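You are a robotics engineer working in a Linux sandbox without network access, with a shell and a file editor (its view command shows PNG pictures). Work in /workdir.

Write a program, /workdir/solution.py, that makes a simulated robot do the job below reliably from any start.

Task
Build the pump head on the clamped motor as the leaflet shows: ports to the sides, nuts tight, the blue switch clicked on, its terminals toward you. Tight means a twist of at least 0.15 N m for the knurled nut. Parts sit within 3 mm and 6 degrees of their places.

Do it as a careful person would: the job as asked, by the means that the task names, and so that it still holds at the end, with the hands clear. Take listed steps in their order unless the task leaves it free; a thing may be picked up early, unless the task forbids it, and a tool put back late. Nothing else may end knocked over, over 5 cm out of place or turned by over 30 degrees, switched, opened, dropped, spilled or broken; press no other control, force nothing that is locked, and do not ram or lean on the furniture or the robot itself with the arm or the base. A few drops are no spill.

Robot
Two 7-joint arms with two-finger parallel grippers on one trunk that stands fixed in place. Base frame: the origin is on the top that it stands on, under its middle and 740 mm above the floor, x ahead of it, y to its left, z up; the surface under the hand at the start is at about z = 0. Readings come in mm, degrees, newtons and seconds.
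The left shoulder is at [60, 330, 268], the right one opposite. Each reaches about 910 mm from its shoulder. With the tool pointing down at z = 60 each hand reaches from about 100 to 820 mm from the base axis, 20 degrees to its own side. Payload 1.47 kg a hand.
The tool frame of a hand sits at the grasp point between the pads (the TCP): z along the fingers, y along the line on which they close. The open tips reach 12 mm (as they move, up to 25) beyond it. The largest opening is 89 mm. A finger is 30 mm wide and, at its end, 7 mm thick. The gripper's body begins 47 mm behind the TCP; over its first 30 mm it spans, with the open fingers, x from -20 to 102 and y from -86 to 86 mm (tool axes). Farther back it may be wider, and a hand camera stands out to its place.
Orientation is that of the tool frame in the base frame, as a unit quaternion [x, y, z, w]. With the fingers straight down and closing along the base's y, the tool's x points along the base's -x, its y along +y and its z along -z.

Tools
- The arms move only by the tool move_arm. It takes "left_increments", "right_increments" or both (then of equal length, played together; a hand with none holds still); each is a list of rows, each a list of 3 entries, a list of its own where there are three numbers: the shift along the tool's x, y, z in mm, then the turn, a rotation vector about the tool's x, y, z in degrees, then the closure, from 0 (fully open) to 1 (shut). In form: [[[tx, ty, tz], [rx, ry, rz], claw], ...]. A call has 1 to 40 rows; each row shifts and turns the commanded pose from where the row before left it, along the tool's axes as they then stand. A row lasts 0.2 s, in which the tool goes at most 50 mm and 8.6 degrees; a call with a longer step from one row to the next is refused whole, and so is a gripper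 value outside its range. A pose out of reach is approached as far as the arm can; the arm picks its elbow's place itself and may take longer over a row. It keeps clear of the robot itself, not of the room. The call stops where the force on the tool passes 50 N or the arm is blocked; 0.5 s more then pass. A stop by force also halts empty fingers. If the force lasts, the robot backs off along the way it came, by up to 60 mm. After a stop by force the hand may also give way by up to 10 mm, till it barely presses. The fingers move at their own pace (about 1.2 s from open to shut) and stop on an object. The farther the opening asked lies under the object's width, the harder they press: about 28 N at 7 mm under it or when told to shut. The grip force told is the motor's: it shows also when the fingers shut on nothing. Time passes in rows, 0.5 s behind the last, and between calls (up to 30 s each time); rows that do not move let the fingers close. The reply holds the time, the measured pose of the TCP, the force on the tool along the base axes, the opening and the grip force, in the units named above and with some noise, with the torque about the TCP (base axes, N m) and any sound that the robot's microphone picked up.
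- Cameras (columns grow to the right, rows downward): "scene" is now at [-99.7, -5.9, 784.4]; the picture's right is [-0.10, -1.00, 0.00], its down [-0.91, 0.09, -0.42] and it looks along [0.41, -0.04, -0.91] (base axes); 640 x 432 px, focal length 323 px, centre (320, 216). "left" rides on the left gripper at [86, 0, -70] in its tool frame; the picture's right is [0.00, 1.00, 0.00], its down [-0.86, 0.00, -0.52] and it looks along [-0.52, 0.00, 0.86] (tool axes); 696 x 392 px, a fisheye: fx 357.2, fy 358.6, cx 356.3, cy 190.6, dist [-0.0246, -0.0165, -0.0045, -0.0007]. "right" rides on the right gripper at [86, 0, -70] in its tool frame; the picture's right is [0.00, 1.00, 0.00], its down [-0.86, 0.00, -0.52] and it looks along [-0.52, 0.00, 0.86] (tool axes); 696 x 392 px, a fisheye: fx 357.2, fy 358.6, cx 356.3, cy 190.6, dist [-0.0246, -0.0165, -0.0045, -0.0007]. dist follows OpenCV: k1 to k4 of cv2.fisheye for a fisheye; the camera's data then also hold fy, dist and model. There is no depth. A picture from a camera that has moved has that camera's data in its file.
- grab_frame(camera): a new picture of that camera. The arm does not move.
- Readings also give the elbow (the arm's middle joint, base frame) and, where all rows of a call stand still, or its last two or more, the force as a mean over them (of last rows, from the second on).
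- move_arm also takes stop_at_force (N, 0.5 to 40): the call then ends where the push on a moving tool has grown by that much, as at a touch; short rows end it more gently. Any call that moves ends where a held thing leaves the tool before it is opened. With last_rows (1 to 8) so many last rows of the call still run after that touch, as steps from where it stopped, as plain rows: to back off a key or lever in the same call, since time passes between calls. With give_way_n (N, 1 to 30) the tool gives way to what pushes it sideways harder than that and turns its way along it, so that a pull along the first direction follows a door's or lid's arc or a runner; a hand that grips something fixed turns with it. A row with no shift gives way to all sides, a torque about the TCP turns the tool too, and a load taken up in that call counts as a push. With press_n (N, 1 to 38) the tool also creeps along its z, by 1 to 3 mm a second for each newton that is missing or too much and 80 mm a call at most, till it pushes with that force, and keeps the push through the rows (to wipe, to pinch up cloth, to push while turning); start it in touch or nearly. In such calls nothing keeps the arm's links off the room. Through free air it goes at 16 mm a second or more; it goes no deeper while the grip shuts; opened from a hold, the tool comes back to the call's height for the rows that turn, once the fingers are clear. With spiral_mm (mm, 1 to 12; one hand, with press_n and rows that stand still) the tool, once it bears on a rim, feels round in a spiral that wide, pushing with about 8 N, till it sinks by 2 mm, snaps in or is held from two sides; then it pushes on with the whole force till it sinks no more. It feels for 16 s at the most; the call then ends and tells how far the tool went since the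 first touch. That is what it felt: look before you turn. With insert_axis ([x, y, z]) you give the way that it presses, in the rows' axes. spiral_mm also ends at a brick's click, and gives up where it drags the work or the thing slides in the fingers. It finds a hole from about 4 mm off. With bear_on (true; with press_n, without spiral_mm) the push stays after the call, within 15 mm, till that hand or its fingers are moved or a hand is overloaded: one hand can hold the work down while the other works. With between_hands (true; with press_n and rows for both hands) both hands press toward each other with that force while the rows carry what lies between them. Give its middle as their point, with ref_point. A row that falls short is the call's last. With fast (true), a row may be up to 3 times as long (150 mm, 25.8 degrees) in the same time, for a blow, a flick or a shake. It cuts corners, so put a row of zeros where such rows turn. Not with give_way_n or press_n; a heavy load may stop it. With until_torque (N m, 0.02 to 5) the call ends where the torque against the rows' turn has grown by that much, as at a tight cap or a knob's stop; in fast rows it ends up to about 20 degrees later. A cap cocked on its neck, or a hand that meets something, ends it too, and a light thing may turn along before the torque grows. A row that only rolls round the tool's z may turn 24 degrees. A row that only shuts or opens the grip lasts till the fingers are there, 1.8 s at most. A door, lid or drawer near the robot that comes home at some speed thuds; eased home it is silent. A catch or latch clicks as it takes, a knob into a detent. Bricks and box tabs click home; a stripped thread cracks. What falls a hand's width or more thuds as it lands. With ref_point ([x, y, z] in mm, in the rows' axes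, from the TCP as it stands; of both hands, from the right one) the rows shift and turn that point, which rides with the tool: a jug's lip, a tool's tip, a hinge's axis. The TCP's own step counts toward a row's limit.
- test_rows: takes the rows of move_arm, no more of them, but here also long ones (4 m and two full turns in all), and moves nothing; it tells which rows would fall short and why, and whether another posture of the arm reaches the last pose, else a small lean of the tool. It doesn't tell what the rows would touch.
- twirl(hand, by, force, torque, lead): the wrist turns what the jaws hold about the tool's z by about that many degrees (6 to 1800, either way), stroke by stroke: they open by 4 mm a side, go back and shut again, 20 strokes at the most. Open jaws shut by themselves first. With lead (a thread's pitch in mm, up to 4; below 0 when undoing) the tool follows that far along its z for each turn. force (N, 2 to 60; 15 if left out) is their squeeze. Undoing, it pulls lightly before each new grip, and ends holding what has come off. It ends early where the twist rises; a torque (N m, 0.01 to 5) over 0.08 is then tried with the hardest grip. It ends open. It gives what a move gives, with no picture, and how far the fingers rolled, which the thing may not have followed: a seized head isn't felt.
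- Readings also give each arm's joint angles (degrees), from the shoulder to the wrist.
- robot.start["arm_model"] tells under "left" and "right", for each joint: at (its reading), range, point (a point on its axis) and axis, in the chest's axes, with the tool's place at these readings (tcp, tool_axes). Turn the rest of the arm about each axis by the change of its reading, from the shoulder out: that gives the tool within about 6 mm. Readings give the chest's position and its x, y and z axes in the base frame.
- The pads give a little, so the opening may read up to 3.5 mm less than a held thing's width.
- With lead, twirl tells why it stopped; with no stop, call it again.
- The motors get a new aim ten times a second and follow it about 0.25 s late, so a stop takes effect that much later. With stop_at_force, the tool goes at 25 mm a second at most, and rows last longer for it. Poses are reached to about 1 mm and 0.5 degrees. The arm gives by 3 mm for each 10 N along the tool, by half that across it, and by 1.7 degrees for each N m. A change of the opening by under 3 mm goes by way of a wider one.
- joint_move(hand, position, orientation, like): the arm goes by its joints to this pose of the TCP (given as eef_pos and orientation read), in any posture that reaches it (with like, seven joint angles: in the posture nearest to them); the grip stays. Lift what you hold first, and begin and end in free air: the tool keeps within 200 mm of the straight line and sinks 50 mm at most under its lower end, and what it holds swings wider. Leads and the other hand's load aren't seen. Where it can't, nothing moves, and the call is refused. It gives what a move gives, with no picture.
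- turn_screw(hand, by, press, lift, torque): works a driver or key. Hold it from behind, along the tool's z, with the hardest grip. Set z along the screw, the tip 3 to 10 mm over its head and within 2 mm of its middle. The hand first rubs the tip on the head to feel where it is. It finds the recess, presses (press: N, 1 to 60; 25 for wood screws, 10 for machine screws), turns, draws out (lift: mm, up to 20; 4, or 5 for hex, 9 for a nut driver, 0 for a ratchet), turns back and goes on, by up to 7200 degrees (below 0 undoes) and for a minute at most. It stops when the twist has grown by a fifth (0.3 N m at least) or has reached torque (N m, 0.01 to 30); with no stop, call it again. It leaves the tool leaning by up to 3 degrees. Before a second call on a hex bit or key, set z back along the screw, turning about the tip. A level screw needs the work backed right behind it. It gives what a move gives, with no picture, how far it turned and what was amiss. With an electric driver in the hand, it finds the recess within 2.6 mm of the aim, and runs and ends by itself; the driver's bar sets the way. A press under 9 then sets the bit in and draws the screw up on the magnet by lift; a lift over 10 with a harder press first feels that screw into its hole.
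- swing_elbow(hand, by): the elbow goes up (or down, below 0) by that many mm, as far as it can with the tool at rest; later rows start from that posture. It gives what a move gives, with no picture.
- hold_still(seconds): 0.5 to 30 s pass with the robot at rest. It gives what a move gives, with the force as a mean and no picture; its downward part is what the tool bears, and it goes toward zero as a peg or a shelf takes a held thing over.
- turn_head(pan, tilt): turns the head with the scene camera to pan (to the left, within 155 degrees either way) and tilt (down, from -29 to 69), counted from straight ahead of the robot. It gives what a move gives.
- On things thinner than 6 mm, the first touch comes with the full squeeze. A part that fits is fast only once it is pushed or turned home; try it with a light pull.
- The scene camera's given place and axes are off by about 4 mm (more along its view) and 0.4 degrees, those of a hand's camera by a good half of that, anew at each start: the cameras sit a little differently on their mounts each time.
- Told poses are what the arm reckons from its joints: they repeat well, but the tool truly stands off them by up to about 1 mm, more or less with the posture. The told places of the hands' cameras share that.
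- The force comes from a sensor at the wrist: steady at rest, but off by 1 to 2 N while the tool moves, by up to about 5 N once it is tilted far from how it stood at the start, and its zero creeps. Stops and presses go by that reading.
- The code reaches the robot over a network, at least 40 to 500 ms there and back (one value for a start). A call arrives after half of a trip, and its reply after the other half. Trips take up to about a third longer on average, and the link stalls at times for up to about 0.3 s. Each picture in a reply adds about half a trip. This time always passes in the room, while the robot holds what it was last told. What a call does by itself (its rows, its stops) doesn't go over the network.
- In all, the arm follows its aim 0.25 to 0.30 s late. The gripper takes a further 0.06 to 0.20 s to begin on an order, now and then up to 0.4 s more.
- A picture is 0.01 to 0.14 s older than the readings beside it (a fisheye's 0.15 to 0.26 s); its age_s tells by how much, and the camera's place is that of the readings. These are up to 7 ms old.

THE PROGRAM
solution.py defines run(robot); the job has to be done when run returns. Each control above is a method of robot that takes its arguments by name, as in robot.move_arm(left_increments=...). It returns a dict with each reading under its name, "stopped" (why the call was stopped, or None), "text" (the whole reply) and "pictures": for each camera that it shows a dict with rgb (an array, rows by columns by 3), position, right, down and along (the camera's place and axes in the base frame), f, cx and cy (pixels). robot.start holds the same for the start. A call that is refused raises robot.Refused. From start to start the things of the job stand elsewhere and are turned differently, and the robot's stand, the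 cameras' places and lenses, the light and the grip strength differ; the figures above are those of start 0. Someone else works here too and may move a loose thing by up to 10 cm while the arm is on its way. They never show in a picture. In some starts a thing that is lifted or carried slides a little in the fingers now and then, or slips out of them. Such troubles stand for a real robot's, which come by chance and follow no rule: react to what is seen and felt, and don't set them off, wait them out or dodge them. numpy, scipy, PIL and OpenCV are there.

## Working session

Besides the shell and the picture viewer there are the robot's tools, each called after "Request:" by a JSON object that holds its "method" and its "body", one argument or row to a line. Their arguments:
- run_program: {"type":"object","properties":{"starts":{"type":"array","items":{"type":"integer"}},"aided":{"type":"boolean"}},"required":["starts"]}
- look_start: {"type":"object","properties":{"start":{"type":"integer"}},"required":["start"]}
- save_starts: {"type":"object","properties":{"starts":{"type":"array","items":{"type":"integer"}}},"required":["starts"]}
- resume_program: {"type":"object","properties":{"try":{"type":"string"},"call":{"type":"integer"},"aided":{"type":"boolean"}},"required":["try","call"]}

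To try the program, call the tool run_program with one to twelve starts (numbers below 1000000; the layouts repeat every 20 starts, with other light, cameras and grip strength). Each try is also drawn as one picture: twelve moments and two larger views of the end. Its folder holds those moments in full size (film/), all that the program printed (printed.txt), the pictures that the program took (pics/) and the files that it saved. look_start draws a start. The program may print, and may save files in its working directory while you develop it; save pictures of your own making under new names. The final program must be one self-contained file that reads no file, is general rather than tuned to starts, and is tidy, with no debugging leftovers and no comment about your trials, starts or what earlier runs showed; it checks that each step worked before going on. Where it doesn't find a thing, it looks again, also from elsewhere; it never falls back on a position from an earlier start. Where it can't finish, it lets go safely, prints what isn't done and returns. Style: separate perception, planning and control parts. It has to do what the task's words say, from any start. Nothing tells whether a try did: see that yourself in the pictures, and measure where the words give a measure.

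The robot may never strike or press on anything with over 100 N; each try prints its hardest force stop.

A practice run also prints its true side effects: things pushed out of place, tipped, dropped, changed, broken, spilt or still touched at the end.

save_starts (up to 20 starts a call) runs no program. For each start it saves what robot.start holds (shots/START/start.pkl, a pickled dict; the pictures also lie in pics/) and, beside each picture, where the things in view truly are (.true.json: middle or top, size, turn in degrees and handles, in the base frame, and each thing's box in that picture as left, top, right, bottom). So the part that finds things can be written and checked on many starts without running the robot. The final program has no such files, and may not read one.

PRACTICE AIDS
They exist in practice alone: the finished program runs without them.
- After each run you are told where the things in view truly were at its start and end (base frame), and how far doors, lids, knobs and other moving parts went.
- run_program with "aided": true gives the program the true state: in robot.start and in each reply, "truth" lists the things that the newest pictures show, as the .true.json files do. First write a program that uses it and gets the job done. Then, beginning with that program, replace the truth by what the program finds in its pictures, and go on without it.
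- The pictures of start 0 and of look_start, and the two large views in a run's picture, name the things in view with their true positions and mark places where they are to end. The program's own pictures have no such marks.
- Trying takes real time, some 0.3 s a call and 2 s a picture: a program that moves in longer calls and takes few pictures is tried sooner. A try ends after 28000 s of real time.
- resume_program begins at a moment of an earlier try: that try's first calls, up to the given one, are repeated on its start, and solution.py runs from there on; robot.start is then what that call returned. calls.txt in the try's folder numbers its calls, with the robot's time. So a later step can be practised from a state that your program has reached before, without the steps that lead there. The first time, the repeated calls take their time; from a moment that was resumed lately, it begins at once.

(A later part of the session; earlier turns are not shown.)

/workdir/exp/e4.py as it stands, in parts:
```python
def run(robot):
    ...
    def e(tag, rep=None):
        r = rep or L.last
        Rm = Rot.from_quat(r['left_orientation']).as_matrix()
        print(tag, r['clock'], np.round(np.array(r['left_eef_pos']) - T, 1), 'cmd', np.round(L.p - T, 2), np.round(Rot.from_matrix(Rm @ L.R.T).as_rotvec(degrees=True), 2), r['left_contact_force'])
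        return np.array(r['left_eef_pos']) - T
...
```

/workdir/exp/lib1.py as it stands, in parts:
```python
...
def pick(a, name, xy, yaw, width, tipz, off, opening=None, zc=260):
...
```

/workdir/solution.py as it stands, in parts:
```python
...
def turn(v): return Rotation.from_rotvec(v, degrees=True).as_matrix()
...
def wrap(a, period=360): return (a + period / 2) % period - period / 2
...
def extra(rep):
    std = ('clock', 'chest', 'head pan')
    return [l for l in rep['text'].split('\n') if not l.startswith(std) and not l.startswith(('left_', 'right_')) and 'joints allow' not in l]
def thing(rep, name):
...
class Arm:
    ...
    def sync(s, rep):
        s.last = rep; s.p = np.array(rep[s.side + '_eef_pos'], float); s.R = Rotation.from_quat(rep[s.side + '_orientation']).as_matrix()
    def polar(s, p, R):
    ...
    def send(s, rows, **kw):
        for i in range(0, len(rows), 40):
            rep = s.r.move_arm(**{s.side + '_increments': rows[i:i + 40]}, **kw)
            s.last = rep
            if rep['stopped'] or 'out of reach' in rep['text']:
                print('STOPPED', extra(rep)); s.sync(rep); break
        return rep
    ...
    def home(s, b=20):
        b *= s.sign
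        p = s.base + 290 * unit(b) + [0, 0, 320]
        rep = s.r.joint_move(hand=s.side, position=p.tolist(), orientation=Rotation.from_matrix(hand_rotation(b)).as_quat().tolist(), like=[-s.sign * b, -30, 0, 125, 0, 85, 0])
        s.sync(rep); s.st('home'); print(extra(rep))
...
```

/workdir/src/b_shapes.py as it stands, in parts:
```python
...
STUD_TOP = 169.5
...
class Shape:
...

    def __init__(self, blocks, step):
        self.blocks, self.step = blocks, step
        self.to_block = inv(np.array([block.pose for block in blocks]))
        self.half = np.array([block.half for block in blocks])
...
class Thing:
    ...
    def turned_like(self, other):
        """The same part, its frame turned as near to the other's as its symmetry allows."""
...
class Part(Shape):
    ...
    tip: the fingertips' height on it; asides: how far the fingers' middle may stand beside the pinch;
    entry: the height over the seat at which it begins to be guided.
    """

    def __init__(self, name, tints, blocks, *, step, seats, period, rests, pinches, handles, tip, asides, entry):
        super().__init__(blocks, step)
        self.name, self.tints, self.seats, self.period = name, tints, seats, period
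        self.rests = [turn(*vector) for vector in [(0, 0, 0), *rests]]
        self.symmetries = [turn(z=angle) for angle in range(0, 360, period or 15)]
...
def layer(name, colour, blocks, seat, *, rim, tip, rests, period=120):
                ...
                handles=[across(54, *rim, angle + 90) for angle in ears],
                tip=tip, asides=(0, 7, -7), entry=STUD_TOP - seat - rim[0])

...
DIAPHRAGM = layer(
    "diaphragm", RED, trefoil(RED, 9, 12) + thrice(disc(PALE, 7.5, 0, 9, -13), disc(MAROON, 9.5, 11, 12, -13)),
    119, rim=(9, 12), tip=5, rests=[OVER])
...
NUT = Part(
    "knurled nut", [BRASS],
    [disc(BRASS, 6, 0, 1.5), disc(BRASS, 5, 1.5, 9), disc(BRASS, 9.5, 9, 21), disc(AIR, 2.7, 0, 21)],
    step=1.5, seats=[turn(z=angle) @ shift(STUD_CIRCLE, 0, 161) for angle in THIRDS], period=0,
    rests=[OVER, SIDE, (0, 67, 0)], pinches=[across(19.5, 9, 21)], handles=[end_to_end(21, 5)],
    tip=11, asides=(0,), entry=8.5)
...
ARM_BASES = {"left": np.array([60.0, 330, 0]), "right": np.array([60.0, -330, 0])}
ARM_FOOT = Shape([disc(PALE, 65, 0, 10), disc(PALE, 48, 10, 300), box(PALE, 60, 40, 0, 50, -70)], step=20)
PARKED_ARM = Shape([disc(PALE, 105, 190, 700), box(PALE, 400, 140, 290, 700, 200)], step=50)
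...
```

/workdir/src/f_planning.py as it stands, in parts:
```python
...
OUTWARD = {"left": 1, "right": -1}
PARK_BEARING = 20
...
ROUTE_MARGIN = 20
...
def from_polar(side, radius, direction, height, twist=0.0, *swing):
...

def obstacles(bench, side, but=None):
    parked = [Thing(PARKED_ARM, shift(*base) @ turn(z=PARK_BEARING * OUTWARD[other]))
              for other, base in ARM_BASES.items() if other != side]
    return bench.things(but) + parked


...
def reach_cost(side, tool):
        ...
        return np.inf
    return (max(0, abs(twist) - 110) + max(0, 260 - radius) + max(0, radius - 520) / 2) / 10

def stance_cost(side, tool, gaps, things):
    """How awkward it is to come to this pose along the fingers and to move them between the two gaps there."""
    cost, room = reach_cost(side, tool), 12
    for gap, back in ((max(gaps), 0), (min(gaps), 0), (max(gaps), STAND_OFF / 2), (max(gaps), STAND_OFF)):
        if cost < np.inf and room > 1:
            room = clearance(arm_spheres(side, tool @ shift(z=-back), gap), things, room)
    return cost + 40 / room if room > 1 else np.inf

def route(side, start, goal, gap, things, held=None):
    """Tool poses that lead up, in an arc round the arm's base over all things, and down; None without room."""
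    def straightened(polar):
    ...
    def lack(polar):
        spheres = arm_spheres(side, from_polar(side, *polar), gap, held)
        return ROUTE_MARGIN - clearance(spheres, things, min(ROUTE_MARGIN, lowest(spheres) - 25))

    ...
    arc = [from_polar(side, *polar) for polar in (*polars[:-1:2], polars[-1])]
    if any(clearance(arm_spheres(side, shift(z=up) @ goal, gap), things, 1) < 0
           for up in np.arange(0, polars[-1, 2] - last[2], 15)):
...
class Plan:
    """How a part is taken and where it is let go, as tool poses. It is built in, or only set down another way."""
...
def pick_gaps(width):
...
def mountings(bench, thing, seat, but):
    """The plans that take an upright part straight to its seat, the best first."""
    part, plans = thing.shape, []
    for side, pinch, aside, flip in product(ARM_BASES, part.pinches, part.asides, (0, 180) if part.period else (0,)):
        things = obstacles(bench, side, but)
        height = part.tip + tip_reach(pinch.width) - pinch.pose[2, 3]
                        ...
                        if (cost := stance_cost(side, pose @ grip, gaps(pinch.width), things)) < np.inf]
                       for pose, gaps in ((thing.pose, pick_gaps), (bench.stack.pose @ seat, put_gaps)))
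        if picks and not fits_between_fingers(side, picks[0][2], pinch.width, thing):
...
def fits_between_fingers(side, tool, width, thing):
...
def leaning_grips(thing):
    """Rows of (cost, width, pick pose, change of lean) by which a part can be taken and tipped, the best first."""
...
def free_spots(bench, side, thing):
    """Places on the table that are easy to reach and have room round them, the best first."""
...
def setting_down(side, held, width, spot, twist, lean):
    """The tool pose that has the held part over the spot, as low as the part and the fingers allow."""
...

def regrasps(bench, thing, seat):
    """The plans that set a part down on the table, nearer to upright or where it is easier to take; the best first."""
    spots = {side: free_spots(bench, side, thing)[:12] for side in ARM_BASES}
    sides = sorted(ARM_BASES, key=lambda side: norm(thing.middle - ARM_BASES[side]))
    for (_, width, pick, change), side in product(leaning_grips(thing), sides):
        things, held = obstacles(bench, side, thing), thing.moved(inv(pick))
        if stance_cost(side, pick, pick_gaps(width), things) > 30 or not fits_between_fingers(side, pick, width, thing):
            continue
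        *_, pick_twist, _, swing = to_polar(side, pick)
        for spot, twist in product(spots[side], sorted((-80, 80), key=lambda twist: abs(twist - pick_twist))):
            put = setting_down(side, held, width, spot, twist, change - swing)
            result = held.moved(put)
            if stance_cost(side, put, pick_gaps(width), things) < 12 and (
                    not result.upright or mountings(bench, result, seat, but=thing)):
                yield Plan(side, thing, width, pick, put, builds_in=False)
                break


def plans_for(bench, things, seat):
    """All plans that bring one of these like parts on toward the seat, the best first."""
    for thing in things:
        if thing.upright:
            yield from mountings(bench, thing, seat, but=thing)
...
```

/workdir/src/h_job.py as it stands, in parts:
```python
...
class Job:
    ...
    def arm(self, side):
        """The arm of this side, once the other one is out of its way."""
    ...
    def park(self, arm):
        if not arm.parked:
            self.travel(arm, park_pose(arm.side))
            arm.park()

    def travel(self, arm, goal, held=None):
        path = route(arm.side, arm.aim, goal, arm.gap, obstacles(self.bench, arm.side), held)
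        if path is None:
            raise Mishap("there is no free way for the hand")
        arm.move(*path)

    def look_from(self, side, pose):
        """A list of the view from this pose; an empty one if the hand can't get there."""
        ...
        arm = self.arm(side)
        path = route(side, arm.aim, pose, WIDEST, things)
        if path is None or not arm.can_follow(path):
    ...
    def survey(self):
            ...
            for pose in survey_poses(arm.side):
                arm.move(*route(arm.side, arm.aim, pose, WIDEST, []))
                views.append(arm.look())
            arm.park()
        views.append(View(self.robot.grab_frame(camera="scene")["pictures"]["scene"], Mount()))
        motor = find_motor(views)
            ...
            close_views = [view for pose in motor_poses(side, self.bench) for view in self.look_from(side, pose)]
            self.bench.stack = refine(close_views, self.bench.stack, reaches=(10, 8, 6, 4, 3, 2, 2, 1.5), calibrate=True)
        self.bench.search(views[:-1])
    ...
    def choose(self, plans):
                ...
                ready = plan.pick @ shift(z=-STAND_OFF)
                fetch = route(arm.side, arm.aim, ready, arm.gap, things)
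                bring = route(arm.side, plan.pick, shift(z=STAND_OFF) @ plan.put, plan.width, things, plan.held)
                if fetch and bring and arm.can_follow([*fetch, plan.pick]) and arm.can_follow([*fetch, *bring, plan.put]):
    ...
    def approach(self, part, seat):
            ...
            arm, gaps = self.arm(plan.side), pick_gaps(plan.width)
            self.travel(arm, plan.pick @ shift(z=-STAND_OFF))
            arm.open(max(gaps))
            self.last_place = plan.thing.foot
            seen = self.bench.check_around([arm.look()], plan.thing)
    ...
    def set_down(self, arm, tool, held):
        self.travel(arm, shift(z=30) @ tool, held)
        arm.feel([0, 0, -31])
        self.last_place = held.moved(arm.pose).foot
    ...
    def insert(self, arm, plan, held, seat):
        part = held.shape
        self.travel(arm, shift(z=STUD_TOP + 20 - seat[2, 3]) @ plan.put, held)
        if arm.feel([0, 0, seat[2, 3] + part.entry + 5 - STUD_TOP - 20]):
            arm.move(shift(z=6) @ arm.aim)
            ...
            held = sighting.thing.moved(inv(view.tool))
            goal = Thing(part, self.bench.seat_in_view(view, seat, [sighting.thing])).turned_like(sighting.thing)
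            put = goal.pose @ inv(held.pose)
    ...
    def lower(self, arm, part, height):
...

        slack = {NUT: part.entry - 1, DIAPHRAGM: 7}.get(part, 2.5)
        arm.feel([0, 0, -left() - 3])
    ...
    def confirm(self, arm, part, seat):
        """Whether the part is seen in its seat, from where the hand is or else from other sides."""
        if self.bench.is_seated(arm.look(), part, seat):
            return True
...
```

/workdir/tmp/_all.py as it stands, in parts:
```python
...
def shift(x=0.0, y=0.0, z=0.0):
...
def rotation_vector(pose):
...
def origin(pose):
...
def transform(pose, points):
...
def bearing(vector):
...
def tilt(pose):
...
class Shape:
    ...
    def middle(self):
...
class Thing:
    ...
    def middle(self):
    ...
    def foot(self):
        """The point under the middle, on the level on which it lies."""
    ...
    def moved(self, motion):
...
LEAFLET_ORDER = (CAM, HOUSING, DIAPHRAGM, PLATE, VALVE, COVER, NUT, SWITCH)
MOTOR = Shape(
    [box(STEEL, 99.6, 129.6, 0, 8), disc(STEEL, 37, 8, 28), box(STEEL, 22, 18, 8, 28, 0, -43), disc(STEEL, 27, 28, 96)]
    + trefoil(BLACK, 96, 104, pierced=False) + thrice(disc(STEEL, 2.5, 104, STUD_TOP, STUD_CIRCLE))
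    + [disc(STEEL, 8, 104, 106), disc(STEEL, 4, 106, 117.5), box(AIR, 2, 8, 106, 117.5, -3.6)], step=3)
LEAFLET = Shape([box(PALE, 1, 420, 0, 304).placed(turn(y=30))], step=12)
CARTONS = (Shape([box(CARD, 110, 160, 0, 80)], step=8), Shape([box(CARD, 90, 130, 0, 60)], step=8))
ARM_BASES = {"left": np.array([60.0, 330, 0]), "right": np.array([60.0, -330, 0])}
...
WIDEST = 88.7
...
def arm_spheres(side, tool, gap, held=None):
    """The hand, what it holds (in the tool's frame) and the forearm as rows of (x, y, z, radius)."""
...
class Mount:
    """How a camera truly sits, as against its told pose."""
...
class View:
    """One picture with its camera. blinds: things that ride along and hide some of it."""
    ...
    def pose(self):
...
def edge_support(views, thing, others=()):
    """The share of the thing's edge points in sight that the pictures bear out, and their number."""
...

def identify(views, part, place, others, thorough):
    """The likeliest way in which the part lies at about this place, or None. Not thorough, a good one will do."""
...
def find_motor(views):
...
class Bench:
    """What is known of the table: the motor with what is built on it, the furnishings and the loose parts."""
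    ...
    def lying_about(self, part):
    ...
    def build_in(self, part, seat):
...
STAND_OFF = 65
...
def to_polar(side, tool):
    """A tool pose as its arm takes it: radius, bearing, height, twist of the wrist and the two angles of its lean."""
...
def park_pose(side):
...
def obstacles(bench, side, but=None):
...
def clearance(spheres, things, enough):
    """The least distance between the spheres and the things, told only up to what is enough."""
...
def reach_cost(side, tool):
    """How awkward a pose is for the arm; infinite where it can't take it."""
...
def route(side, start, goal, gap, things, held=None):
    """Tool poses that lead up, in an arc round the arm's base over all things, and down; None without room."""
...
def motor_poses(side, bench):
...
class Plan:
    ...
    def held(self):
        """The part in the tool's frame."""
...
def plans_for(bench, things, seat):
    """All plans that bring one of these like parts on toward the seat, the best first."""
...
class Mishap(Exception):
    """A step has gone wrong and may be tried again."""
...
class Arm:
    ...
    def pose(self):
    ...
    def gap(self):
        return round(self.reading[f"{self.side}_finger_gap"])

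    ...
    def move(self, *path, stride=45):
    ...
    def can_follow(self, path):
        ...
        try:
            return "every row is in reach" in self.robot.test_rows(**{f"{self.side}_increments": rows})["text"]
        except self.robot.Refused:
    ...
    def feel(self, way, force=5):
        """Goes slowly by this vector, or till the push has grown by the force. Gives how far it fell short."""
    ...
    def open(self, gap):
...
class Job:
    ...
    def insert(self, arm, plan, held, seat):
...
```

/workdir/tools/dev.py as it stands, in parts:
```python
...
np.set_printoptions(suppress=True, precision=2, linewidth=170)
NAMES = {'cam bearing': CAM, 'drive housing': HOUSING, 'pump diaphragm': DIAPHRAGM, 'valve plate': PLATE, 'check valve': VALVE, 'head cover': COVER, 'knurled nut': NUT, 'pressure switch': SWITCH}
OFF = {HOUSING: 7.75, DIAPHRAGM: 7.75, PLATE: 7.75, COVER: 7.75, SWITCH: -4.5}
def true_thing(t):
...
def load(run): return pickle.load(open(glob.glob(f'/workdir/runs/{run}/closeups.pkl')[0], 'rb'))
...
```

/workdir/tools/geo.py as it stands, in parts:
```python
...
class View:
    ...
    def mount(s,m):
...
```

```bash
cd /workdir
cat > tools/t_plan.py <<'E'
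import sys; sys.path.insert(0,'/workdir/tools')
from dev import *
import json
from multiprocessing import Pool
def layout(n):
    fn=f'/workdir/tmp/layout{n}.pkl'
    if not os.path.exists(fn):
        st=pickle.load(open(f'/workdir/shots/{n}/start.pkl','rb')); V=[View(p,Mount()) for p in st['pictures'].values()]
        T={}
        for f in glob.glob(f'/workdir/shots/{n}/**/*.true.json',recursive=True):
            j=json.load(open(f)); j=j['things'] if isinstance(j,dict) else j
            for t in j: T[t['name'],*t['centre']]=t
        M=find_motor(V); m=np.round(origin(M.pose)/50)*50
        pickle.dump((m,list(T.values())),open(fn,'wb'))
    m,T=pickle.load(open(fn,'rb'))
    lf=[t for t in T if t['name']=='leaflet']
    L=shift(*lf[0]['centre'][:2])@turn(z=lf[0]['yaw']+90)@shift(-94) if lf else shift(*m)@shift(205)
    b=Bench(Thing(MOTOR,shift(*m)),[Thing(LEAFLET,L),Thing(CARTONS[0],shift(*m)@shift(390,480)),Thing(CARTONS[1],shift(*m)@shift(400,-500))])
    b.loose=[true_thing(t) for t in T if t['name'] in NAMES]
    return b
def desc(p): 
    a,b=to_polar(p.side,p.pick),to_polar(p.side,p.put); return f"{p.side[0]}{'' if p.builds_in else ' REGRASP'} {a[[0,3,5]].round().astype(int)}>{b[[0,3,5]].round().astype(int)}"
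def one(n):
    b=layout(n); out=[f'== {n} {origin(b.stack.pose)} {len(b.loose)}']; t00=time.time()
    for side in ARM_BASES:
        th=obstacles(b,side); out[0]+=f' views {sum(reach_cost(side,p)<np.inf and clearance(arm_spheres(side,p,WIDEST),th,15)>=15 for p in motor_poses(side,b))}'
    for part in LEAFLET_ORDER:
        for seat in part.seats:
            for k in range(3):
                th=b.lying_about(part)
                if not th: break
                t0=time.time(); p=next(plans_for(b,th,seat),None); t1=time.time()
                if p is None: out.append(f'   {part.name} NO PLAN {th[0].middle} {t1-t0:.0f}s'); b.loose.remove(th[0]); break
                ob=obstacles(b,p.side,p.thing); r1=route(p.side,park_pose(p.side),p.pick@shift(z=-STAND_OFF),89,ob); r2=route(p.side,p.pick,shift(z=STAND_OFF)@p.put,p.width,ob,p.held)
                if not r1 or not r2 or not p.builds_in or t1-t0>4 or len(sys.argv)>1: out.append(f'   {part.name} {p.thing.middle.round()} {desc(p)} {t1-t0:.1f}s routes {r1 and len(r1)} {r2 and len(r2)} {time.time()-t1:.1f}s')
                b.loose.remove(p.thing)
                if p.builds_in: break
                t=p.held.moved(p.put); b.loose.append(t.moved(shift(z=-t.foot[2])))
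            b.build_in(part,seat)
    out[0]+=f' {time.time()-t00:.0f}s'
    return '\n'.join(out)
if __name__=='__main__':
    for o in Pool(2).imap(one,[int(a) for a in sys.argv[1:]] or range(20)): print(o,flush=True)
E
export OMP_NUM_THREADS=1; time python3 tools/t_plan.py 0 3
```

```text
== 0 [200.   0.   0.] 12 views 7 views 7 491s
   cam bearing [101. -18.   6.] r REGRASP [ 306 -149    5]>[332 -78   5] 0.4s routes 19 13 0.1s
   cam bearing [ 313. -118.    6.] r [329 -81   0]>[348  -7   0] 0.1s routes 14 18 0.2s
   drive housing [201. 142.  12.] r [500  69   0]>[362  24   0] 0.3s routes 26 11 0.2s
   diaphragm NO PLAN [166.89 272.77   6.  ] 473s
   valve plate [316. 271.   6.] l [263   2   0]>[363  38   0] 0.9s routes 9 13 0.1s
   check valve [ 302. -425.    9.] r [261 -76   0]>[354 -69   0] 1.1s routes 15 20 0.3s
   check valve [ 225. -105.    9.] l [467  65   0]>[375  66   0] 1.7s routes 24 7 0.1s
   check valve [ 317. -191.    9.] r [296 -11   0]>[377  -7   0] 1.5s routes 11 11 0.1s
   head cover [ 194. -208.   12.] l [551  26   0]>[362 -24   0] 1.3s routes 29 10 0.2s
   knurled nut [ 397. -333.   10.] r [337  97   0]>[374 103   0] 1.9s routes 20 16 0.2s
   knurled nut [ 428. -249.   10.] r [377  95   0]>[381  94   0] 2.3s routes None 15 0.2s
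   knurled nut [ 237. -356.   10.] r REGRASP [182  20  10]>[281  79  10] 2.4s routes 10 15 0.0s
   knurled nut [ 336. -379.   11.] r [280  95   0]>[324  97   0] 0.2s routes 18 17 0.2s
   pressure switch [330.  78.  14.] l [360 -23   0]>[ 362 -114    0] 1.7s routes 16 20 0.5s
Still running in the background as job /tmp/bash_jobs.1000/9fbc5b46be8b (pid 3370).
```

```bash
kill -- -$(cat /tmp/bash_jobs.1000/9fbc5b46be8b/pid); cd /workdir && python3 - <<'E'
s=open('src/b_shapes.py').read()
s=s.replace('''    entry: the height over the seat at which it begins to be guided.
''','''    entry: the height over the seat at which it begins to be guided;
    loose_at: the height over the seat at which the fingers meet the part below, so that it is let go there.
''').replace("tip, asides, entry):","tip, asides, entry,\n                 loose_at=0):").replace('''tip, asides, entry

''','''tip, asides, entry
        self.loose_at = loose_at

''').replace("entry=STUD_TOP - seat - rim[0])","entry=STUD_TOP - seat - rim[0], loose_at=max(0, rim[0] - tip + 2))")
open('src/b_shapes.py','w').write(s)
s=open('src/f_planning.py').read()
s=s.replace("(bench.stack.pose @ seat, put_gaps)","(goal, put_gaps)").replace('''    part, plans = thing.shape, []
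''','''    part, plans = thing.shape, []
    goal = shift(z=part.loose_at) @ bench.stack.pose @ seat
''')
s=s.replace("max(0, 260 - radius) + max(0, radius - 520) / 2) / 10","max(0, 240 - radius) + max(0, radius - 400) / 4) / 10")
s=s.replace('''def route(side, start, goal, gap, things, held=None):
    """Tool poses that lead up, in an arc round the arm's base over all things, and down; None without room."""''','''def route(side, start, goal, gaps, things, held=None):
    """Tool poses that lead up, in an arc round the arm's base over all things, and down; None without room.

    gaps: the fingers' opening at the start, and from the first pose on.
    """''')
s=s.replace("        spheres = arm_spheres(side, from_polar(side, *polar), gap, held)\n","        spheres = np.vstack([arm_spheres(side, from_polar(side, *polar), gap, held) for gap in set(gaps)])\n")
s=s.replace("shift(z=up) @ goal, gap), things","shift(z=up) @ goal, gaps[1]), things")
i=s.index('def regrasps'); j=s.index('def plans_for')
s=s[:i]+'''def regrasps(bench, thing, seat):
    """The plans that set a part down on the table, nearer to upright or where it is easier to take; the best first."""
    def can_take(side, width, pick):
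        return (stance_cost(side, pick, pick_gaps(width), obstacles(bench, side, thing)) < 30
                and fits_between_fingers(side, pick, width, thing))

    spots = {side: free_spots(bench, side, thing) for side in ARM_BASES}
    sides = sorted(ARM_BASES, key=lambda side: norm(thing.middle - ARM_BASES[side]))
    takes = ((side, width, pick, change) for (_, width, pick, change), side in product(leaning_grips(thing), sides)
             if can_take(side, width, pick))
    for side, width, pick, change in islice(takes, 60):
        things, held = obstacles(bench, side, thing), thing.moved(inv(pick))
        *_, pick_twist, _, swing = to_polar(side, pick)
        puts = (setting_down(side, held, width, spot, twist, change - swing)
                for spot in spots[side] for twist in np.copysign(80, [pick_twist, -pick_twist]))
        for put in islice((put for put in puts if stance_cost(side, put, pick_gaps(width), things) < 12), 4):
            if not held.moved(put).upright or mountings(bench, held.moved(put), seat, but=thing):
                yield Plan(side, thing, width, pick, put, builds_in=False)
                break


'''+s[j:]
open('src/f_planning.py','w').write(s)
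s=open('src/h_job.py').read()
s=s.replace('''            self.travel(arm, park_pose(arm.side))
''','''            self.travel(arm, park_pose(arm.side), arm.gap)
''')
s=s.replace('''    def travel(self, arm, goal, held=None):
        path = route(arm.side, arm.aim, goal, arm.gap, obstacles(self.bench, arm.side), held)
        if path is None:
            raise Mishap("there is no free way for the hand")
        arm.move(*path)
''','''    def travel(self, arm, goal, gap, held=None):
        path = route(arm.side, arm.aim, goal, (arm.gap, gap), obstacles(self.bench, arm.side), held)
        if path is None:
            raise Mishap("there is no free way for the hand")
        if abs(gap - arm.gap) > 2:
            arm.move(path[0])
            arm.open(gap)
        arm.move(*path)
''')
s=s.replace('''        path = route(side, arm.aim, pose, WIDEST, things)''','''        path = route(side, arm.aim, pose, (arm.gap, WIDEST), things)''').replace('''        arm.move(*path)
        arm.open(WIDEST)
''','''        self.travel(arm, pose, WIDEST)
''').replace("pose, WIDEST, []))","pose, (WIDEST, WIDEST), []))")
s=s.replace("ready, arm.gap, things)","ready, (arm.gap, max(pick_gaps(plan.width))), things)").replace("@ plan.put, plan.width, things","@ plan.put, [plan.width] * 2, things")
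s=s.replace('''shift(z=-STAND_OFF))
            arm.open(max(gaps))
''','''shift(z=-STAND_OFF), max(gaps))
''').replace("@ tool, held)\n        arm.feel([0, 0, -31])","@ tool, arm.gap, held)\n        arm.feel([0, 0, -31])")
s=s.replace('''        self.travel(arm, shift(z=STUD_TOP + 20 - seat[2, 3]) @ plan.put, held)
        if arm.feel([0, 0, seat[2, 3] + part.entry + 5 - STUD_TOP - 20]):''','''        above = STUD_TOP + ROUTE_MARGIN - seat[2, 3]
        self.travel(arm, shift(z=above - part.loose_at) @ plan.put, arm.gap, held)
        if arm.feel([0, 0, part.entry + 5 - above]):''')
s=s.replace("slack = {NUT: part.entry - 1, DIAPHRAGM: 7}.get(part, 2.5)","slack = part.entry - 1 if part is NUT else part.loose_at + 2.5")
open('src/h_job.py','w').write(s)
s=open('tools/t_plan.py').read()
s=s.replace("89,ob)","(89,max(pick_gaps(p.width))),ob)").replace("p.width,ob,p.held","[p.width]*2,ob,p.held")
open('tools/t_plan.py','w').write(s)
E
cat > tools/z_dev.py <<'E'


# ---- development only ----
import os as _os, pickle as _pickle, time as _time, traceback as _tb
np.set_printoptions(suppress=True, precision=1, linewidth=250)
_D = dict(n=0, clock=0, events=[], log=None, job=None, truth=None, cpu=0)
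_TRUE = {'diaphragm': 'pump diaphragm'}
_OFF = {'drive housing': 7.75, 'diaphragm': 7.75, 'valve plate': 7.75, 'head cover': 7.75, 'pressure switch': -4.5}
def _log(*a): print(f"{_D['n']:4d} {_D['clock']:6.1f}", *a, file=_D['log'], flush=True)
def _ps(T): return f'{origin(T)} yaw {bearing(T[:3, 0]):.1f} tilt {tilt(T):.1f}'
def _rel(a, b): return f'd {b.middle - a.middle} r {rotation_vector(b.turned_like(a).pose @ inv(a.pose)) if isinstance(a.shape, Part) else rotation_vector(b.pose @ inv(a.pose))}'
def _tr(thing):
    name = thing.shape.name; c = transform(thing.pose, thing.shape.middle + [_OFF.get(name, 0), 0, 0])
    T = [t for t in _D['truth'] or [] if t['name'] == _TRUE.get(name, name)]
    if not T: return ''
    t = min(T, key=lambda t: norm(c - t['centre']))
    return f"| TRUE {t['centre'] - c} yaw {wrap(t['yaw'] + 90)} tilt {t['tilt']} z {t['foot_top_z']}"
def _tn(t):
    s = t.shape
    return (s.name if isinstance(s, Part) else next((k for k in ('MOTOR', 'LEAFLET', 'MAST', 'ARM_FOOT') if globals()[k] is s), f'CARTON{CARTONS.index(s)}' if s in CARTONS else 'STACK'), t.pose)
def _ev(kind, views, thing, others, result):
    _D['events'].append(dict(kind=kind, n=_D['n'], views=[(v.n, v.side, v.mount.error, v.gap) for v in views], thing=_tn(thing), others=[_tn(t) for t in others],
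                             built=len(_D['job'].bench.built), result=result and _tn(result), truth=_D['truth']))
class _Proxy:
    def __init__(s, robot): s._r = robot; s.start = robot.start; s.Refused = robot.Refused
    def __getattr__(s, name):
        def call(**kw):
            cpu = _time.process_time() - _D['cpu']
            try: rep = getattr(s._r, name)(**kw)
            except s.Refused as e: _D['n'] += 1; _log('   REFUSED', name, e); raise
            finally: _D['cpu'] = _time.process_time()
            _D['n'] += 1; _D['clock'] = rep.get('clock', _D['clock'])
            if name == 'grab_frame':
                _D['truth'] = rep.get('truth'); _D['pic'] = _D['n'] + 1, kw['camera']; return rep
            ex = [l[:260] for l in rep['text'].split('\n') if not l.startswith(('clock', 'chest', 'head pan', 'left_', 'right_', 'stops so')) and 'joints allow' not in l]
            if name == 'test_rows':
                if 'every row is in reach' not in rep['text']: _log('   TEST', ex[:3])
                return rep
            side = kw.get('hand') or next((k[:-11] for k in kw if k.endswith('_increments')), 'left')
            opts = {k: (len(v) if isinstance(v, list) else v) for k, v in kw.items() if k not in ('hand', 'like', 'position', 'orientation')}
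            _log('      .', name, *opts.values(), side[0], rep[side + '_eef_pos'], 'F', rep[side + '_contact_force'], 'gap', rep[side + '_finger_gap'], 'q', np.round(rep[side + '_joint angles']).astype(int), f'cpu {cpu:.0f}' * (cpu > 3), *[e.replace('; the commanded pose', '#').split('#')[0] for e in ex])
            return rep
        return call
def _wrap(owner, name, after=None, before=None):
    f = owner[name] if isinstance(owner, dict) else getattr(owner, name)
    def g(*a, **k):
        if before: before(*a, **k)
        r = f(*a, **k)
        if after: after(r, *a, **k)
        return r
    owner.__setitem__(name, g) if isinstance(owner, dict) else setattr(owner, name, g)
def _a_view(r, v, *a, **k): v.n, v.side = _D['pic']; v.gap = None
def _a_look(v, arm): v.gap = arm.gap
def _a_identify(r, views, part, place, others, thorough):
    if thorough:
        _log(' identify', part.name, place, '->', r and f'{_ps(r.thing.pose)} e {r.edges:.2f} c {r.colours:.2f} {_tr(r.thing)}')
        _ev('identify', views, Thing(part, shift(*place)), others, r and r.thing)
def _a_follow(r, view, thing, others, *a, **k):
    _log(' follow', thing.shape.name, _rel(thing, r.thing), f'e {r.edges:.2f} c {r.colours:.2f} n {r.edge_count} yaw {bearing(r.thing.pose[:, 0]):.1f}', _tr(r.thing)); _ev('follow', [view], thing, others, r.thing)
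def _a_seat(r, b, view, seat, others):
    t = Thing(b.stack.shape, r @ inv(seat)); _log(' stack', _rel(b.stack, t), f'e {edge_support([view], t, others)[0]:.2f}'); _ev('stack', [view], b.stack, others, t)
def _a_choose(p, job, plans):
    _log('PLAN', p and f"{p.thing.shape.name} {p.thing.middle} tilt {tilt(p.thing.pose):.0f} {p.side} {'mount' if p.builds_in else 'REGRASP'} w {p.width} {to_polar(p.side, p.pick).round()} > {to_polar(p.side, p.put).round()}")
def _b_search(b, views): _D['before'] = list(b.loose)
def _a_search(r, b, views):
    for t in b.loose:
        if t not in _D['before']: _log(' found', t.shape.name, _ps(t.pose), _tr(t) if len(views) == 1 else '')
def _a_refine(r, views, thing, *a, **k):
    if k.get('calibrate'): _log('CALIB', len(views), _ps(r.pose), origin(views[0].mount.error), rotation_vector(views[0].mount.error) * 10, f'e {edge_support(views, r)[0]:.2f}'); _ev('calib', views, thing, [], r)
_wrap(View, '__init__', _a_view); _wrap(Arm, 'look', _a_look)
_wrap(globals(), 'identify', _a_identify); _wrap(globals(), 'follow', _a_follow); _wrap(globals(), 'refine', _a_refine)
_wrap(Bench, 'seat_in_view', _a_seat); _wrap(Bench, 'search', _a_search, _b_search); _wrap(Job, 'choose', _a_choose)
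_wrap(Bench, 'is_seated', lambda r, *a: _log(' seated', r)); _wrap(Bench, 'build_in', lambda r, b, p, s: _log('BUILT', p.name))
_wrap(Job, 'lower', lambda r, j, arm, part, h: _log(' lower', r, f'left {arm.pose[2, 3] - h:.1f}'))
_wrap(Arm, 'settle', lambda r, arm, pose: _log(' settle', origin(arm.pose) - origin(pose), rotation_vector(arm.pose @ inv(pose))))
_wrap(Job, '__init__', lambda r, j, robot: _D.update(job=j))
Mishap.__init__ = lambda s, *a: _log('MISHAP', *a)
_run = globals().get('dev_main', run)
def run(robot):
    _D['log'] = open('log.txt', 'w'); t0 = _time.time()
    try: _run(_Proxy(robot))
    except Exception: _log(_tb.format_exc()); print(_tb.format_exc()[-600:])
    finally:
        _log('END real', round(_time.time() - t0), 'cpu', round(_time.process_time()), _os.cpu_count()); _pickle.dump(_D['events'], open('events.pkl', 'wb'))
E
cat > tools/build.sh <<'E'
#!/bin/sh
cd /workdir
cat src/[a-z]_*.py > solution.py
if [ "$1" = dev ]; then shift; cat "$@" tools/z_dev.py >> solution.py; fi
python3 -c "import solution" && rm -rf __pycache__ && wc -l solution.py
E
chmod +x tools/build.sh; tools/build.sh dev; export OMP_NUM_THREADS=1; time timeout 500 python3 tools/t_plan.py
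```

```text
1654 solution.py
== 0 [200.   0.   0.] 12 views 7 views 7 17s
   cam bearing [101. -18.   6.] r REGRASP [ 306 -149    5]>[332 -78   5] 0.5s routes 19 13 0.3s
   diaphragm [167. 273.   6.] r REGRASP [ 605 -148   15]>[373 -79  15] 0.8s routes None None 0.2s
   knurled nut [ 237. -356.   10.] r REGRASP [182  20  10]>[281  79  10] 1.8s routes 10 15 0.0s
== 1 [300. 150.   0.] 12 views 6 views 7 17s
   drive housing [216. 282.  12.] r REGRASP [ 627 -145    5]>[423 -80   5] 0.6s routes None None 0.2s
   knurled nut [  75. -207.   10.] r REGRASP [124  96 -30]>[329  81 -30] 2.1s routes 33 11 0.1s
== 2 [300. 150.   0.] 12 views 6 views 7 16s
   diaphragm [148. 474.   6.] l REGRASP [172   3  10]>[288  80  10] 0.6s routes 10 16 0.0s
== 3 [300. -50.   0.] 12 views 7 views 7 15s
   cam bearing [185. 308.   6.] l REGRASP [124  42  20]>[279  81  20] 0.3s routes 9 12 0.0s
   knurled nut [ 190. -382.   10.] r REGRASP [ 144 -131  -20]>[279 -81 -20] 1.7s routes 23 12 0.0s
== 4 [250. 150.   0.] 12 views 6 views 6 16s
   diaphragm [ 56. 217.   6.] r REGRASP [ 540 -150   15]>[373 -79  15] 0.7s routes None None 0.2s
== 5 [300. -50.   0.] 12 views 7 views 7 16s
   check valve [ 184. -312.    9.] r REGRASP [120   0  20]>[279 -81  20] 1.5s routes 10 19 0.0s
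== 6 [300.  50.   0.] 12 views 7 views 7 17s
   drive housing [237. 316.  12.] l REGRASP [171  -8  10]>[271 -81  10] 0.9s routes 10 12 0.0s
== 7 [300. -50.   0.] 12 views 7 views 7 15s
== 8 [250. 150.   0.] 12 views 6 views 6 16s
   drive housing [247. 298.  12.] l REGRASP [197 122  -5]>[287  80  -5] 0.6s routes 17 9 0.0s
   valve plate [ 60. 156.   6.] r [481  37   0]>[509  81   0] 0.6s routes None None 0.2s
   check valve [  91. -123.    9.] l [450   9   0]>[247  16   0] 1.3s routes None 14 0.2s
== 9 [300. -50.   0.] 12 views 7 views 7 18s
   check valve [  38. -227.    9.] l REGRASP [556 105  35]>[281  79  35] 1.8s routes None None 0.2s
   check valve [ 189. -434.    9.] r REGRASP [162 126 -15]>[281  79 -15] 1.4s routes 20 9 0.0s
   knurled nut [ 208. -293.   10.] l REGRASP [638 126  10]>[381  80  10] 1.9s routes None None 0.2s
== 10 [ 300. -150.    0.] 12 views 7 views 6 16s
== 11 [300.  50.   0.] 12 views 7 views 7 17s
   diaphragm [208. 342.   6.] l REGRASP [149 -23  15]>[273 -79  15] 0.7s routes 11 16 0.0s
   valve plate [124. 220.   6.] l REGRASP [120 -14  20]>[271 -81  20] 0.9s routes 19 18 0.1s
== 12 [300.  50.   0.] 12 views 7 views 7 16s
   diaphragm [ 92. 170.   6.] r [497 -38   0]>[442 -88   0] 0.4s routes None None 0.2s
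   check valve [ 203. -324.    9.] r REGRASP [138  15  20]>[329  81  20] 1.3s routes 11 16 0.0s
== 13 [300.  -0.   0.] 12 views 7 views 7 17s
   drive housing [106. 195.  12.] r REGRASP [ 532 -130    5]>[338 -80   5] 0.6s routes None None 0.2s
   check valve [ 241. -314.    9.] r REGRASP [179 -58  10]>[279 -81  10] 1.6s routes 10 7 0.0s
   knurled nut [ 158. -359.   10.] r REGRASP [105 -41  25]>[281 -79  25] 1.9s routes 12 10 0.0s
== 14 [300.  50.   0.] 12 views 7 views 7 16s
   knurled nut [ 139. -266.   10.] l REGRASP [596 139  20]>[281  79  20] 1.9s routes None None 0.2s
== 15 [ 250. -100.    0.] 12 views 7 views 6 17s
   cam bearing [122. 215.   6.] r REGRASP [ 550 -108   15]>[279 -81  15] 0.2s routes None None 0.1s
   knurled nut [  78. -432.   10.] r REGRASP [108   8  25]>[281  79  25] 2.4s routes 16 24 0.0s
   knurled nut [  77. -225.   10.] r REGRASP [110  17  25]>[281  79  25] 2.2s routes 23 20 0.5s
== 16 [300.  50.   0.] 12 views 7 views 7 15s
   valve plate [214. 328.   6.] r REGRASP [676  39 -15]>[324  78 -15] 0.9s routes None None 0.2s
   check valve [  92. -184.    9.] l REGRASP [508 146   0]>[281  78   0] 1.2s routes None None 0.2s
== 17 [300.  -0.   0.] 12 views 7 views 7 14s
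   head cover [ 194. -421.   12.] r REGRASP [150 153 -15]>[274  78 -15] 1.1s routes 24 16 0.0s
== 18 [300.  50.   0.] 12 views 7 views 7 17s
   head cover [ 189. -430.   12.] r REGRASP [165 124 -15]>[289  79 -15] 1.3s routes 20 9 0.0s
   knurled nut [  99. -225.   10.] r REGRASP [116  26  25]>[281  79  25] 2.3s routes 23 20 0.1s
== 19 [300. 100.   0.] 12 views 7 views 7 16s
   diaphragm [102. 197.   6.] r REGRASP [ 521 -113    5]>[423 -80   5] 0.6s routes None None 0.2s
   knurled nut [ 235. -248.   10.] l [604  95   0]>[359 100   0] 1.3s routes None None 0.1s
real	3m1.893s
user	5m0.212s
sys	0m47.908s
```

```bash
cd /workdir && python3 - <<'E'
s=open('src/f_planning.py').read()
s=s.replace('''def obstacles(bench, side, but=None):
    parked = [Thing(PARKED_ARM, shift(*base) @ turn(z=PARK_BEARING * OUTWARD[other]))
              for other, base in ARM_BASES.items() if other != side]
    return bench.things(but) + parked
''','''def other_arm(side):
    """The room that the other arm takes up while it is parked."""
    other = "right" if side == "left" else "left"
    return Thing(PARKED_ARM, shift(*ARM_BASES[other]) @ turn(z=PARK_BEARING * OUTWARD[other]))


def obstacles(bench, side, but=None):
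    return [*bench.things(but), other_arm(side)]
''')
s=s.replace('''    cost, room = reach_cost(side, tool), 12
''','''    cost, room = reach_cost(side, tool), 12
    if cost == np.inf or clearance(arm_spheres(side, shift(z=150) @ tool, max(gaps)), [other_arm(side)], 25) < 25:
        return np.inf
''').replace("        if cost < np.inf and room > 1:\n","        if room > 1:\n")
open('src/f_planning.py','w').write(s)
E
export OMP_NUM_THREADS=1; timeout 500 python3 tools/t_plan.py 0 4 8 9 15 19 | grep -E "==|None|NO PLAN|REGRASP"; tools/build.sh dev
```

```text
== 0 [200.   0.   0.] 12 views 7 views 7 17s
   cam bearing [101. -18.   6.] r REGRASP [ 306 -149    5]>[332 -78   5] 0.6s routes 19 13 0.2s
   diaphragm [167. 273.   6.] l REGRASP [120  16  20]>[273  79  20] 0.9s routes 11 23 0.1s
   knurled nut [ 237. -356.   10.] r REGRASP [182  20  10]>[281  79  10] 1.9s routes 10 15 0.0s
== 4 [250. 150.   0.] 12 views 6 views 6 16s
   diaphragm [ 56. 217.   6.] l REGRASP [122  35  20]>[289  79  20] 0.8s routes 21 26 0.4s
== 8 [250. 150.   0.] 12 views 6 views 6 16s
   drive housing [247. 298.  12.] l REGRASP [197 122  -5]>[287  80  -5] 0.5s routes 17 9 0.0s
== 9 [300. -50.   0.] 12 views 7 views 7 17s
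   check valve [  38. -227.    9.] r REGRASP [106  95 -40]>[279  82 -40] 1.5s routes 36 31 0.3s
   check valve [ 189. -434.    9.] r REGRASP [162 126 -15]>[281  79 -15] 1.3s routes 20 9 0.1s
   head cover [ 101. -148.   12.] r REGRASP [193 127  -5]>[287  80  -5] 1.4s routes 33 24 0.2s
   knurled nut [ 208. -293.   10.] r REGRASP [ 156 -145  -15]>[279 -81 -15] 2.0s routes 20 15 0.0s
== 15 [ 250. -100.    0.] 12 views 7 views 6 17s
   cam bearing [122. 215.   6.] l REGRASP [127 -23  20]>[279 -81  20] 0.3s routes 20 15 0.1s
   knurled nut [  78. -432.   10.] r REGRASP [108   8  25]>[281  79  25] 2.7s routes 16 24 0.0s
   knurled nut [  77. -225.   10.] r REGRASP [110  17  25]>[281  79  25] 1.7s routes 23 20 0.5s
== 19 [300. 100.   0.] 12 views 7 views 7 16s
   diaphragm [102. 197.   6.] l REGRASP [146 -17  15]>[288 -79  15] 0.7s routes 20 21 0.2s
   knurled nut [ 235. -248.   10.] r REGRASP [ 194 -138   -5]>[280 -80  -5] 1.7s routes 17 17 0.0s
1660 solution.py
```

Request:
{"method": "run_program", "body": {
  "starts": [7,3,10,0],
  "aided": true
}}

```text
start 7: the program ran to its end; ended at 936 s after 498 calls; force stops 0; side effects: none; picture: runs/017_start7/film.png
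truly, at the start (base frame, mm): cam bearing middle [407.0, 68.0, 6.0], turned -111.0 degrees; drive housing middle [170.0, 174.0, 12.0], turned 40.0 degrees; pump diaphragm middle [152.0, 61.0, 6.0], turned 158.0 degrees; valve plate middle [349.0, 187.0, 6.0], turned -63.0 degrees; check valve middle [256.0, -153.0, 9.0], turned -28.0 degrees; check valve middle [337.0, -243.0, 9.0], turned 0.0 degrees; check valve middle [376.0, -386.0, 9.0], turned 165.0 degrees; head cover middle [261.0, -246.0, 12.0], turned -113.0 degrees; knurled nut middle [374.0, -149.0, 11.0], turned 9.0 degrees; knurled nut middle [430.0, -389.0, 11.0], turned 28.0 degrees; knurled nut middle [160.0, -151.0, 11.0], turned -45.0 degrees; pressure switch middle [210.0, -522.0, 13.0], turned 88.0 degrees; leaflet middle [592.0, 71.0, 133.0], turned -104.0 degrees
truly, at the end (base frame, mm): drive housing middle [296.0, -43.0, 116.0], turned 30.0 degrees; valve plate middle [307.0, -50.0, 137.0], turned -90.0 degrees; head cover middle [308.0, -49.0, 155.0], turned -90.0 degrees; knurled nut middle [335.0, -50.0, 173.0], turned -55.0 degrees; knurled nut middle [430.0, -389.0, 11.0], turned 28.0 degrees; knurled nut middle [208.0, -134.0, 11.0], turned 10.0 degrees; leaflet middle [592.0, 71.0, 133.0], turned -104.0 degrees
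Stopped, as the knurled nut failed: a pose was out of reach. Not fitted: knurled nut, knurled nut, knurled nut, pressure switch.
A hand couldn't be parked: a pose was out of reach.

start 3: the program ran to its end; ended at 1055 s after 433 calls; force stops 7, the hardest at 73 N; side effects: none; picture: runs/017_start3/film.png
truly, at the start (base frame, mm): cam bearing middle [185.0, 308.0, 6.0], turned -179.0 degrees; drive housing middle [274.0, 82.0, 12.0], turned -99.0 degrees; pump diaphragm middle [408.0, 46.0, 6.0], turned -135.0 degrees; valve plate middle [368.0, 230.0, 6.0], turned -165.0 degrees; check valve middle [418.0, -141.0, 9.0], turned -48.0 degrees; check valve middle [491.0, -254.0, 9.0], turned 170.0 degrees; check valve middle [538.0, -364.0, 9.0], turned -135.0 degrees; head cover middle [228.0, -215.0, 12.0], turned -41.0 degrees; knurled nut middle [190.0, -382.0, 11.0], turned -61.0 degrees; knurled nut middle [200.0, -53.0, 11.0], turned 131.0 degrees; knurled nut middle [358.0, -208.0, 11.0], turned 15.0 degrees; pressure switch middle [389.0, -534.0, 13.0], turned 9.0 degrees; leaflet middle [595.0, 51.0, 133.0], turned -87.0 degrees
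truly, at the end (base frame, mm): cam bearing middle [300.0, -52.0, 112.0], turned -94.0 degrees; drive housing middle [274.0, 82.0, 12.0], turned -99.0 degrees; pump diaphragm middle [408.0, 46.0, 6.0], turned -135.0 degrees; valve plate middle [368.0, 230.0, 6.0], turned -165.0 degrees; check valve middle [418.0, -141.0, 9.0], turned -48.0 degrees; check valve middle [491.0, -254.0, 9.0], turned 170.0 degrees; check valve middle [538.0, -364.0, 9.0], turned -135.0 degrees; head cover middle [228.0, -215.0, 12.0], turned -41.0 degrees; knurled nut middle [190.0, -382.0, 11.0], turned -61.0 degrees; knurled nut middle [200.0, -53.0, 11.0], turned 131.0 degrees; knurled nut middle [358.0, -208.0, 11.0], turned 15.0 degrees; pressure switch middle [389.0, -534.0, 13.0], turned 9.0 degrees
Stopped, as the cam bearing failed: stopped in row 4 (right hand): the force on the tool passed its limit at 73 N (the readings are from after the stop); the commanded pose is now the measured one. Not fitted: cam bearing, drive housing, diaphragm, valve plate, check valve, check valve, check valve, head cover, knurled nut, knurled nut, knurled nut, pressure switch.

start 10: the program ran to its end; ended at 1327 s after 596 calls; force stops 3, the hardest at 50 N; side effects: none; picture: runs/017_start10/film.png
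truly, at the start (base frame, mm): cam bearing middle [482.0, 101.0, 6.0], turned -153.0 degrees; drive housing middle [307.0, 24.0, 12.0], turned -38.0 degrees; pump diaphragm middle [226.0, 152.0, 6.0], turned -100.0 degrees; valve plate middle [325.0, 279.0, 6.0], turned -108.0 degrees; check valve middle [380.0, -96.0, 9.0], turned -118.0 degrees; check valve middle [389.0, -162.0, 9.0], turned 170.0 degrees; check valve middle [423.0, -139.0, 9.0], turned 166.0 degrees; head cover middle [185.0, -110.0, 12.0], turned 110.0 degrees; knurled nut middle [263.0, -561.0, 11.0], turned -154.0 degrees; knurled nut middle [400.0, -261.0, 11.0], turned 136.0 degrees; knurled nut middle [420.0, -571.0, 11.0], turned -43.0 degrees; pressure switch middle [151.0, -585.0, 13.0], turned 150.0 degrees; leaflet middle [564.0, -249.0, 133.0], turned -88.0 degrees
truly, at the end (base frame, mm): cam bearing middle [300.0, -152.0, 112.0], turned -98.0 degrees; drive housing middle [307.0, 24.0, 12.0], turned -38.0 degrees; pump diaphragm middle [226.0, 152.0, 6.0], turned -100.0 degrees; valve plate middle [325.0, 279.0, 6.0], turned -108.0 degrees; check valve middle [380.0, -96.0, 9.0], turned -118.0 degrees; check valve middle [389.0, -162.0, 9.0], turned 170.0 degrees; check valve middle [423.0, -139.0, 9.0], turned 166.0 degrees; head cover middle [185.0, -110.0, 12.0], turned 110.0 degrees; knurled nut middle [263.0, -561.0, 11.0], turned -154.0 degrees; knurled nut middle [400.0, -261.0, 11.0], turned 136.0 degrees; knurled nut middle [420.0, -571.0, 11.0], turned -43.0 degrees; pressure switch middle [151.0, -585.0, 13.0], turned 150.0 degrees; leaflet middle [564.0, -249.0, 133.0], turned -88.0 degrees
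Stopped, as the cam bearing failed: stopped in row 5 (left hand): the force on the tool passed its limit at 50 N (the readings are from after the stop); the commanded pose is now the measured one. Not fitted: cam bearing, drive housing, diaphragm, valve plate, check valve, check valve, check valve, head cover, knurled nut, knurled nut, knurled nut, pressure switch.

start 0: the program ran to its end; ended at 517 s after 250 calls; force stops 8, the hardest at 70 N; side effects: none; picture: runs/017_start0/film.png
truly, at the start (base frame, mm): cam bearing middle [101.0, -18.0, 6.0], turned 143.0 degrees; drive housing middle [204.0, 135.0, 12.0], turned -158.0 degrees; pump diaphragm middle [173.0, 268.0, 6.0], turned -128.0 degrees; valve plate middle [310.0, 276.0, 6.0], turned 47.0 degrees; check valve middle [302.0, -425.0, 9.0], turned 67.0 degrees; check valve middle [225.0, -105.0, 9.0], turned 86.0 degrees; check valve middle [317.0, -191.0, 9.0], turned -58.0 degrees; head cover middle [200.0, -203.0, 12.0], turned -49.0 degrees; knurled nut middle [397.0, -333.0, 11.0], turned -174.0 degrees; knurled nut middle [237.0, -356.0, 11.0], turned -78.0 degrees; knurled nut middle [428.0, -249.0, 11.0], turned -178.0 degrees; pressure switch middle [332.0, 74.0, 13.0], turned 25.0 degrees; leaflet middle [512.0, 3.0, 133.0], turned -98.0 degrees
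truly, at the end (base frame, mm): cam bearing middle [101.0, -18.0, 6.0], turned 143.0 degrees; drive housing middle [204.0, 135.0, 12.0], turned -158.0 degrees; pump diaphragm middle [173.0, 268.0, 6.0], turned -128.0 degrees; valve plate middle [310.0, 276.0, 6.0], turned 47.0 degrees; check valve middle [302.0, -425.0, 9.0], turned 67.0 degrees; check valve middle [225.0, -105.0, 9.0], turned 86.0 degrees; check valve middle [317.0, -191.0, 9.0], turned -58.0 degrees; head cover middle [200.0, -203.0, 12.0], turned -49.0 degrees; knurled nut middle [397.0, -333.0, 11.0], turned -174.0 degrees; knurled nut middle [237.0, -356.0, 11.0], turned -78.0 degrees; knurled nut middle [428.0, -249.0, 11.0], turned -178.0 degrees; pressure switch middle [332.0, 74.0, 13.0], turned 25.0 degrees; diaphragms carton middle [590.0, 480.0, 40.0], turned -87.0 degrees; check valves carton middle [600.0, -500.0, 30.0], turned -94.0 degrees
Stopped, as the cam bearing failed: stopped in row 4 (right hand): the force on the tool passed its limit at 65 N (the readings are from after the stop); the commanded pose is now the measured one. Not fitted: cam bearing, drive housing, diaphragm, valve plate, check valve, check valve, check valve, head cover, knurled nut, knurled nut, knurled nut, pressure switch.
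```

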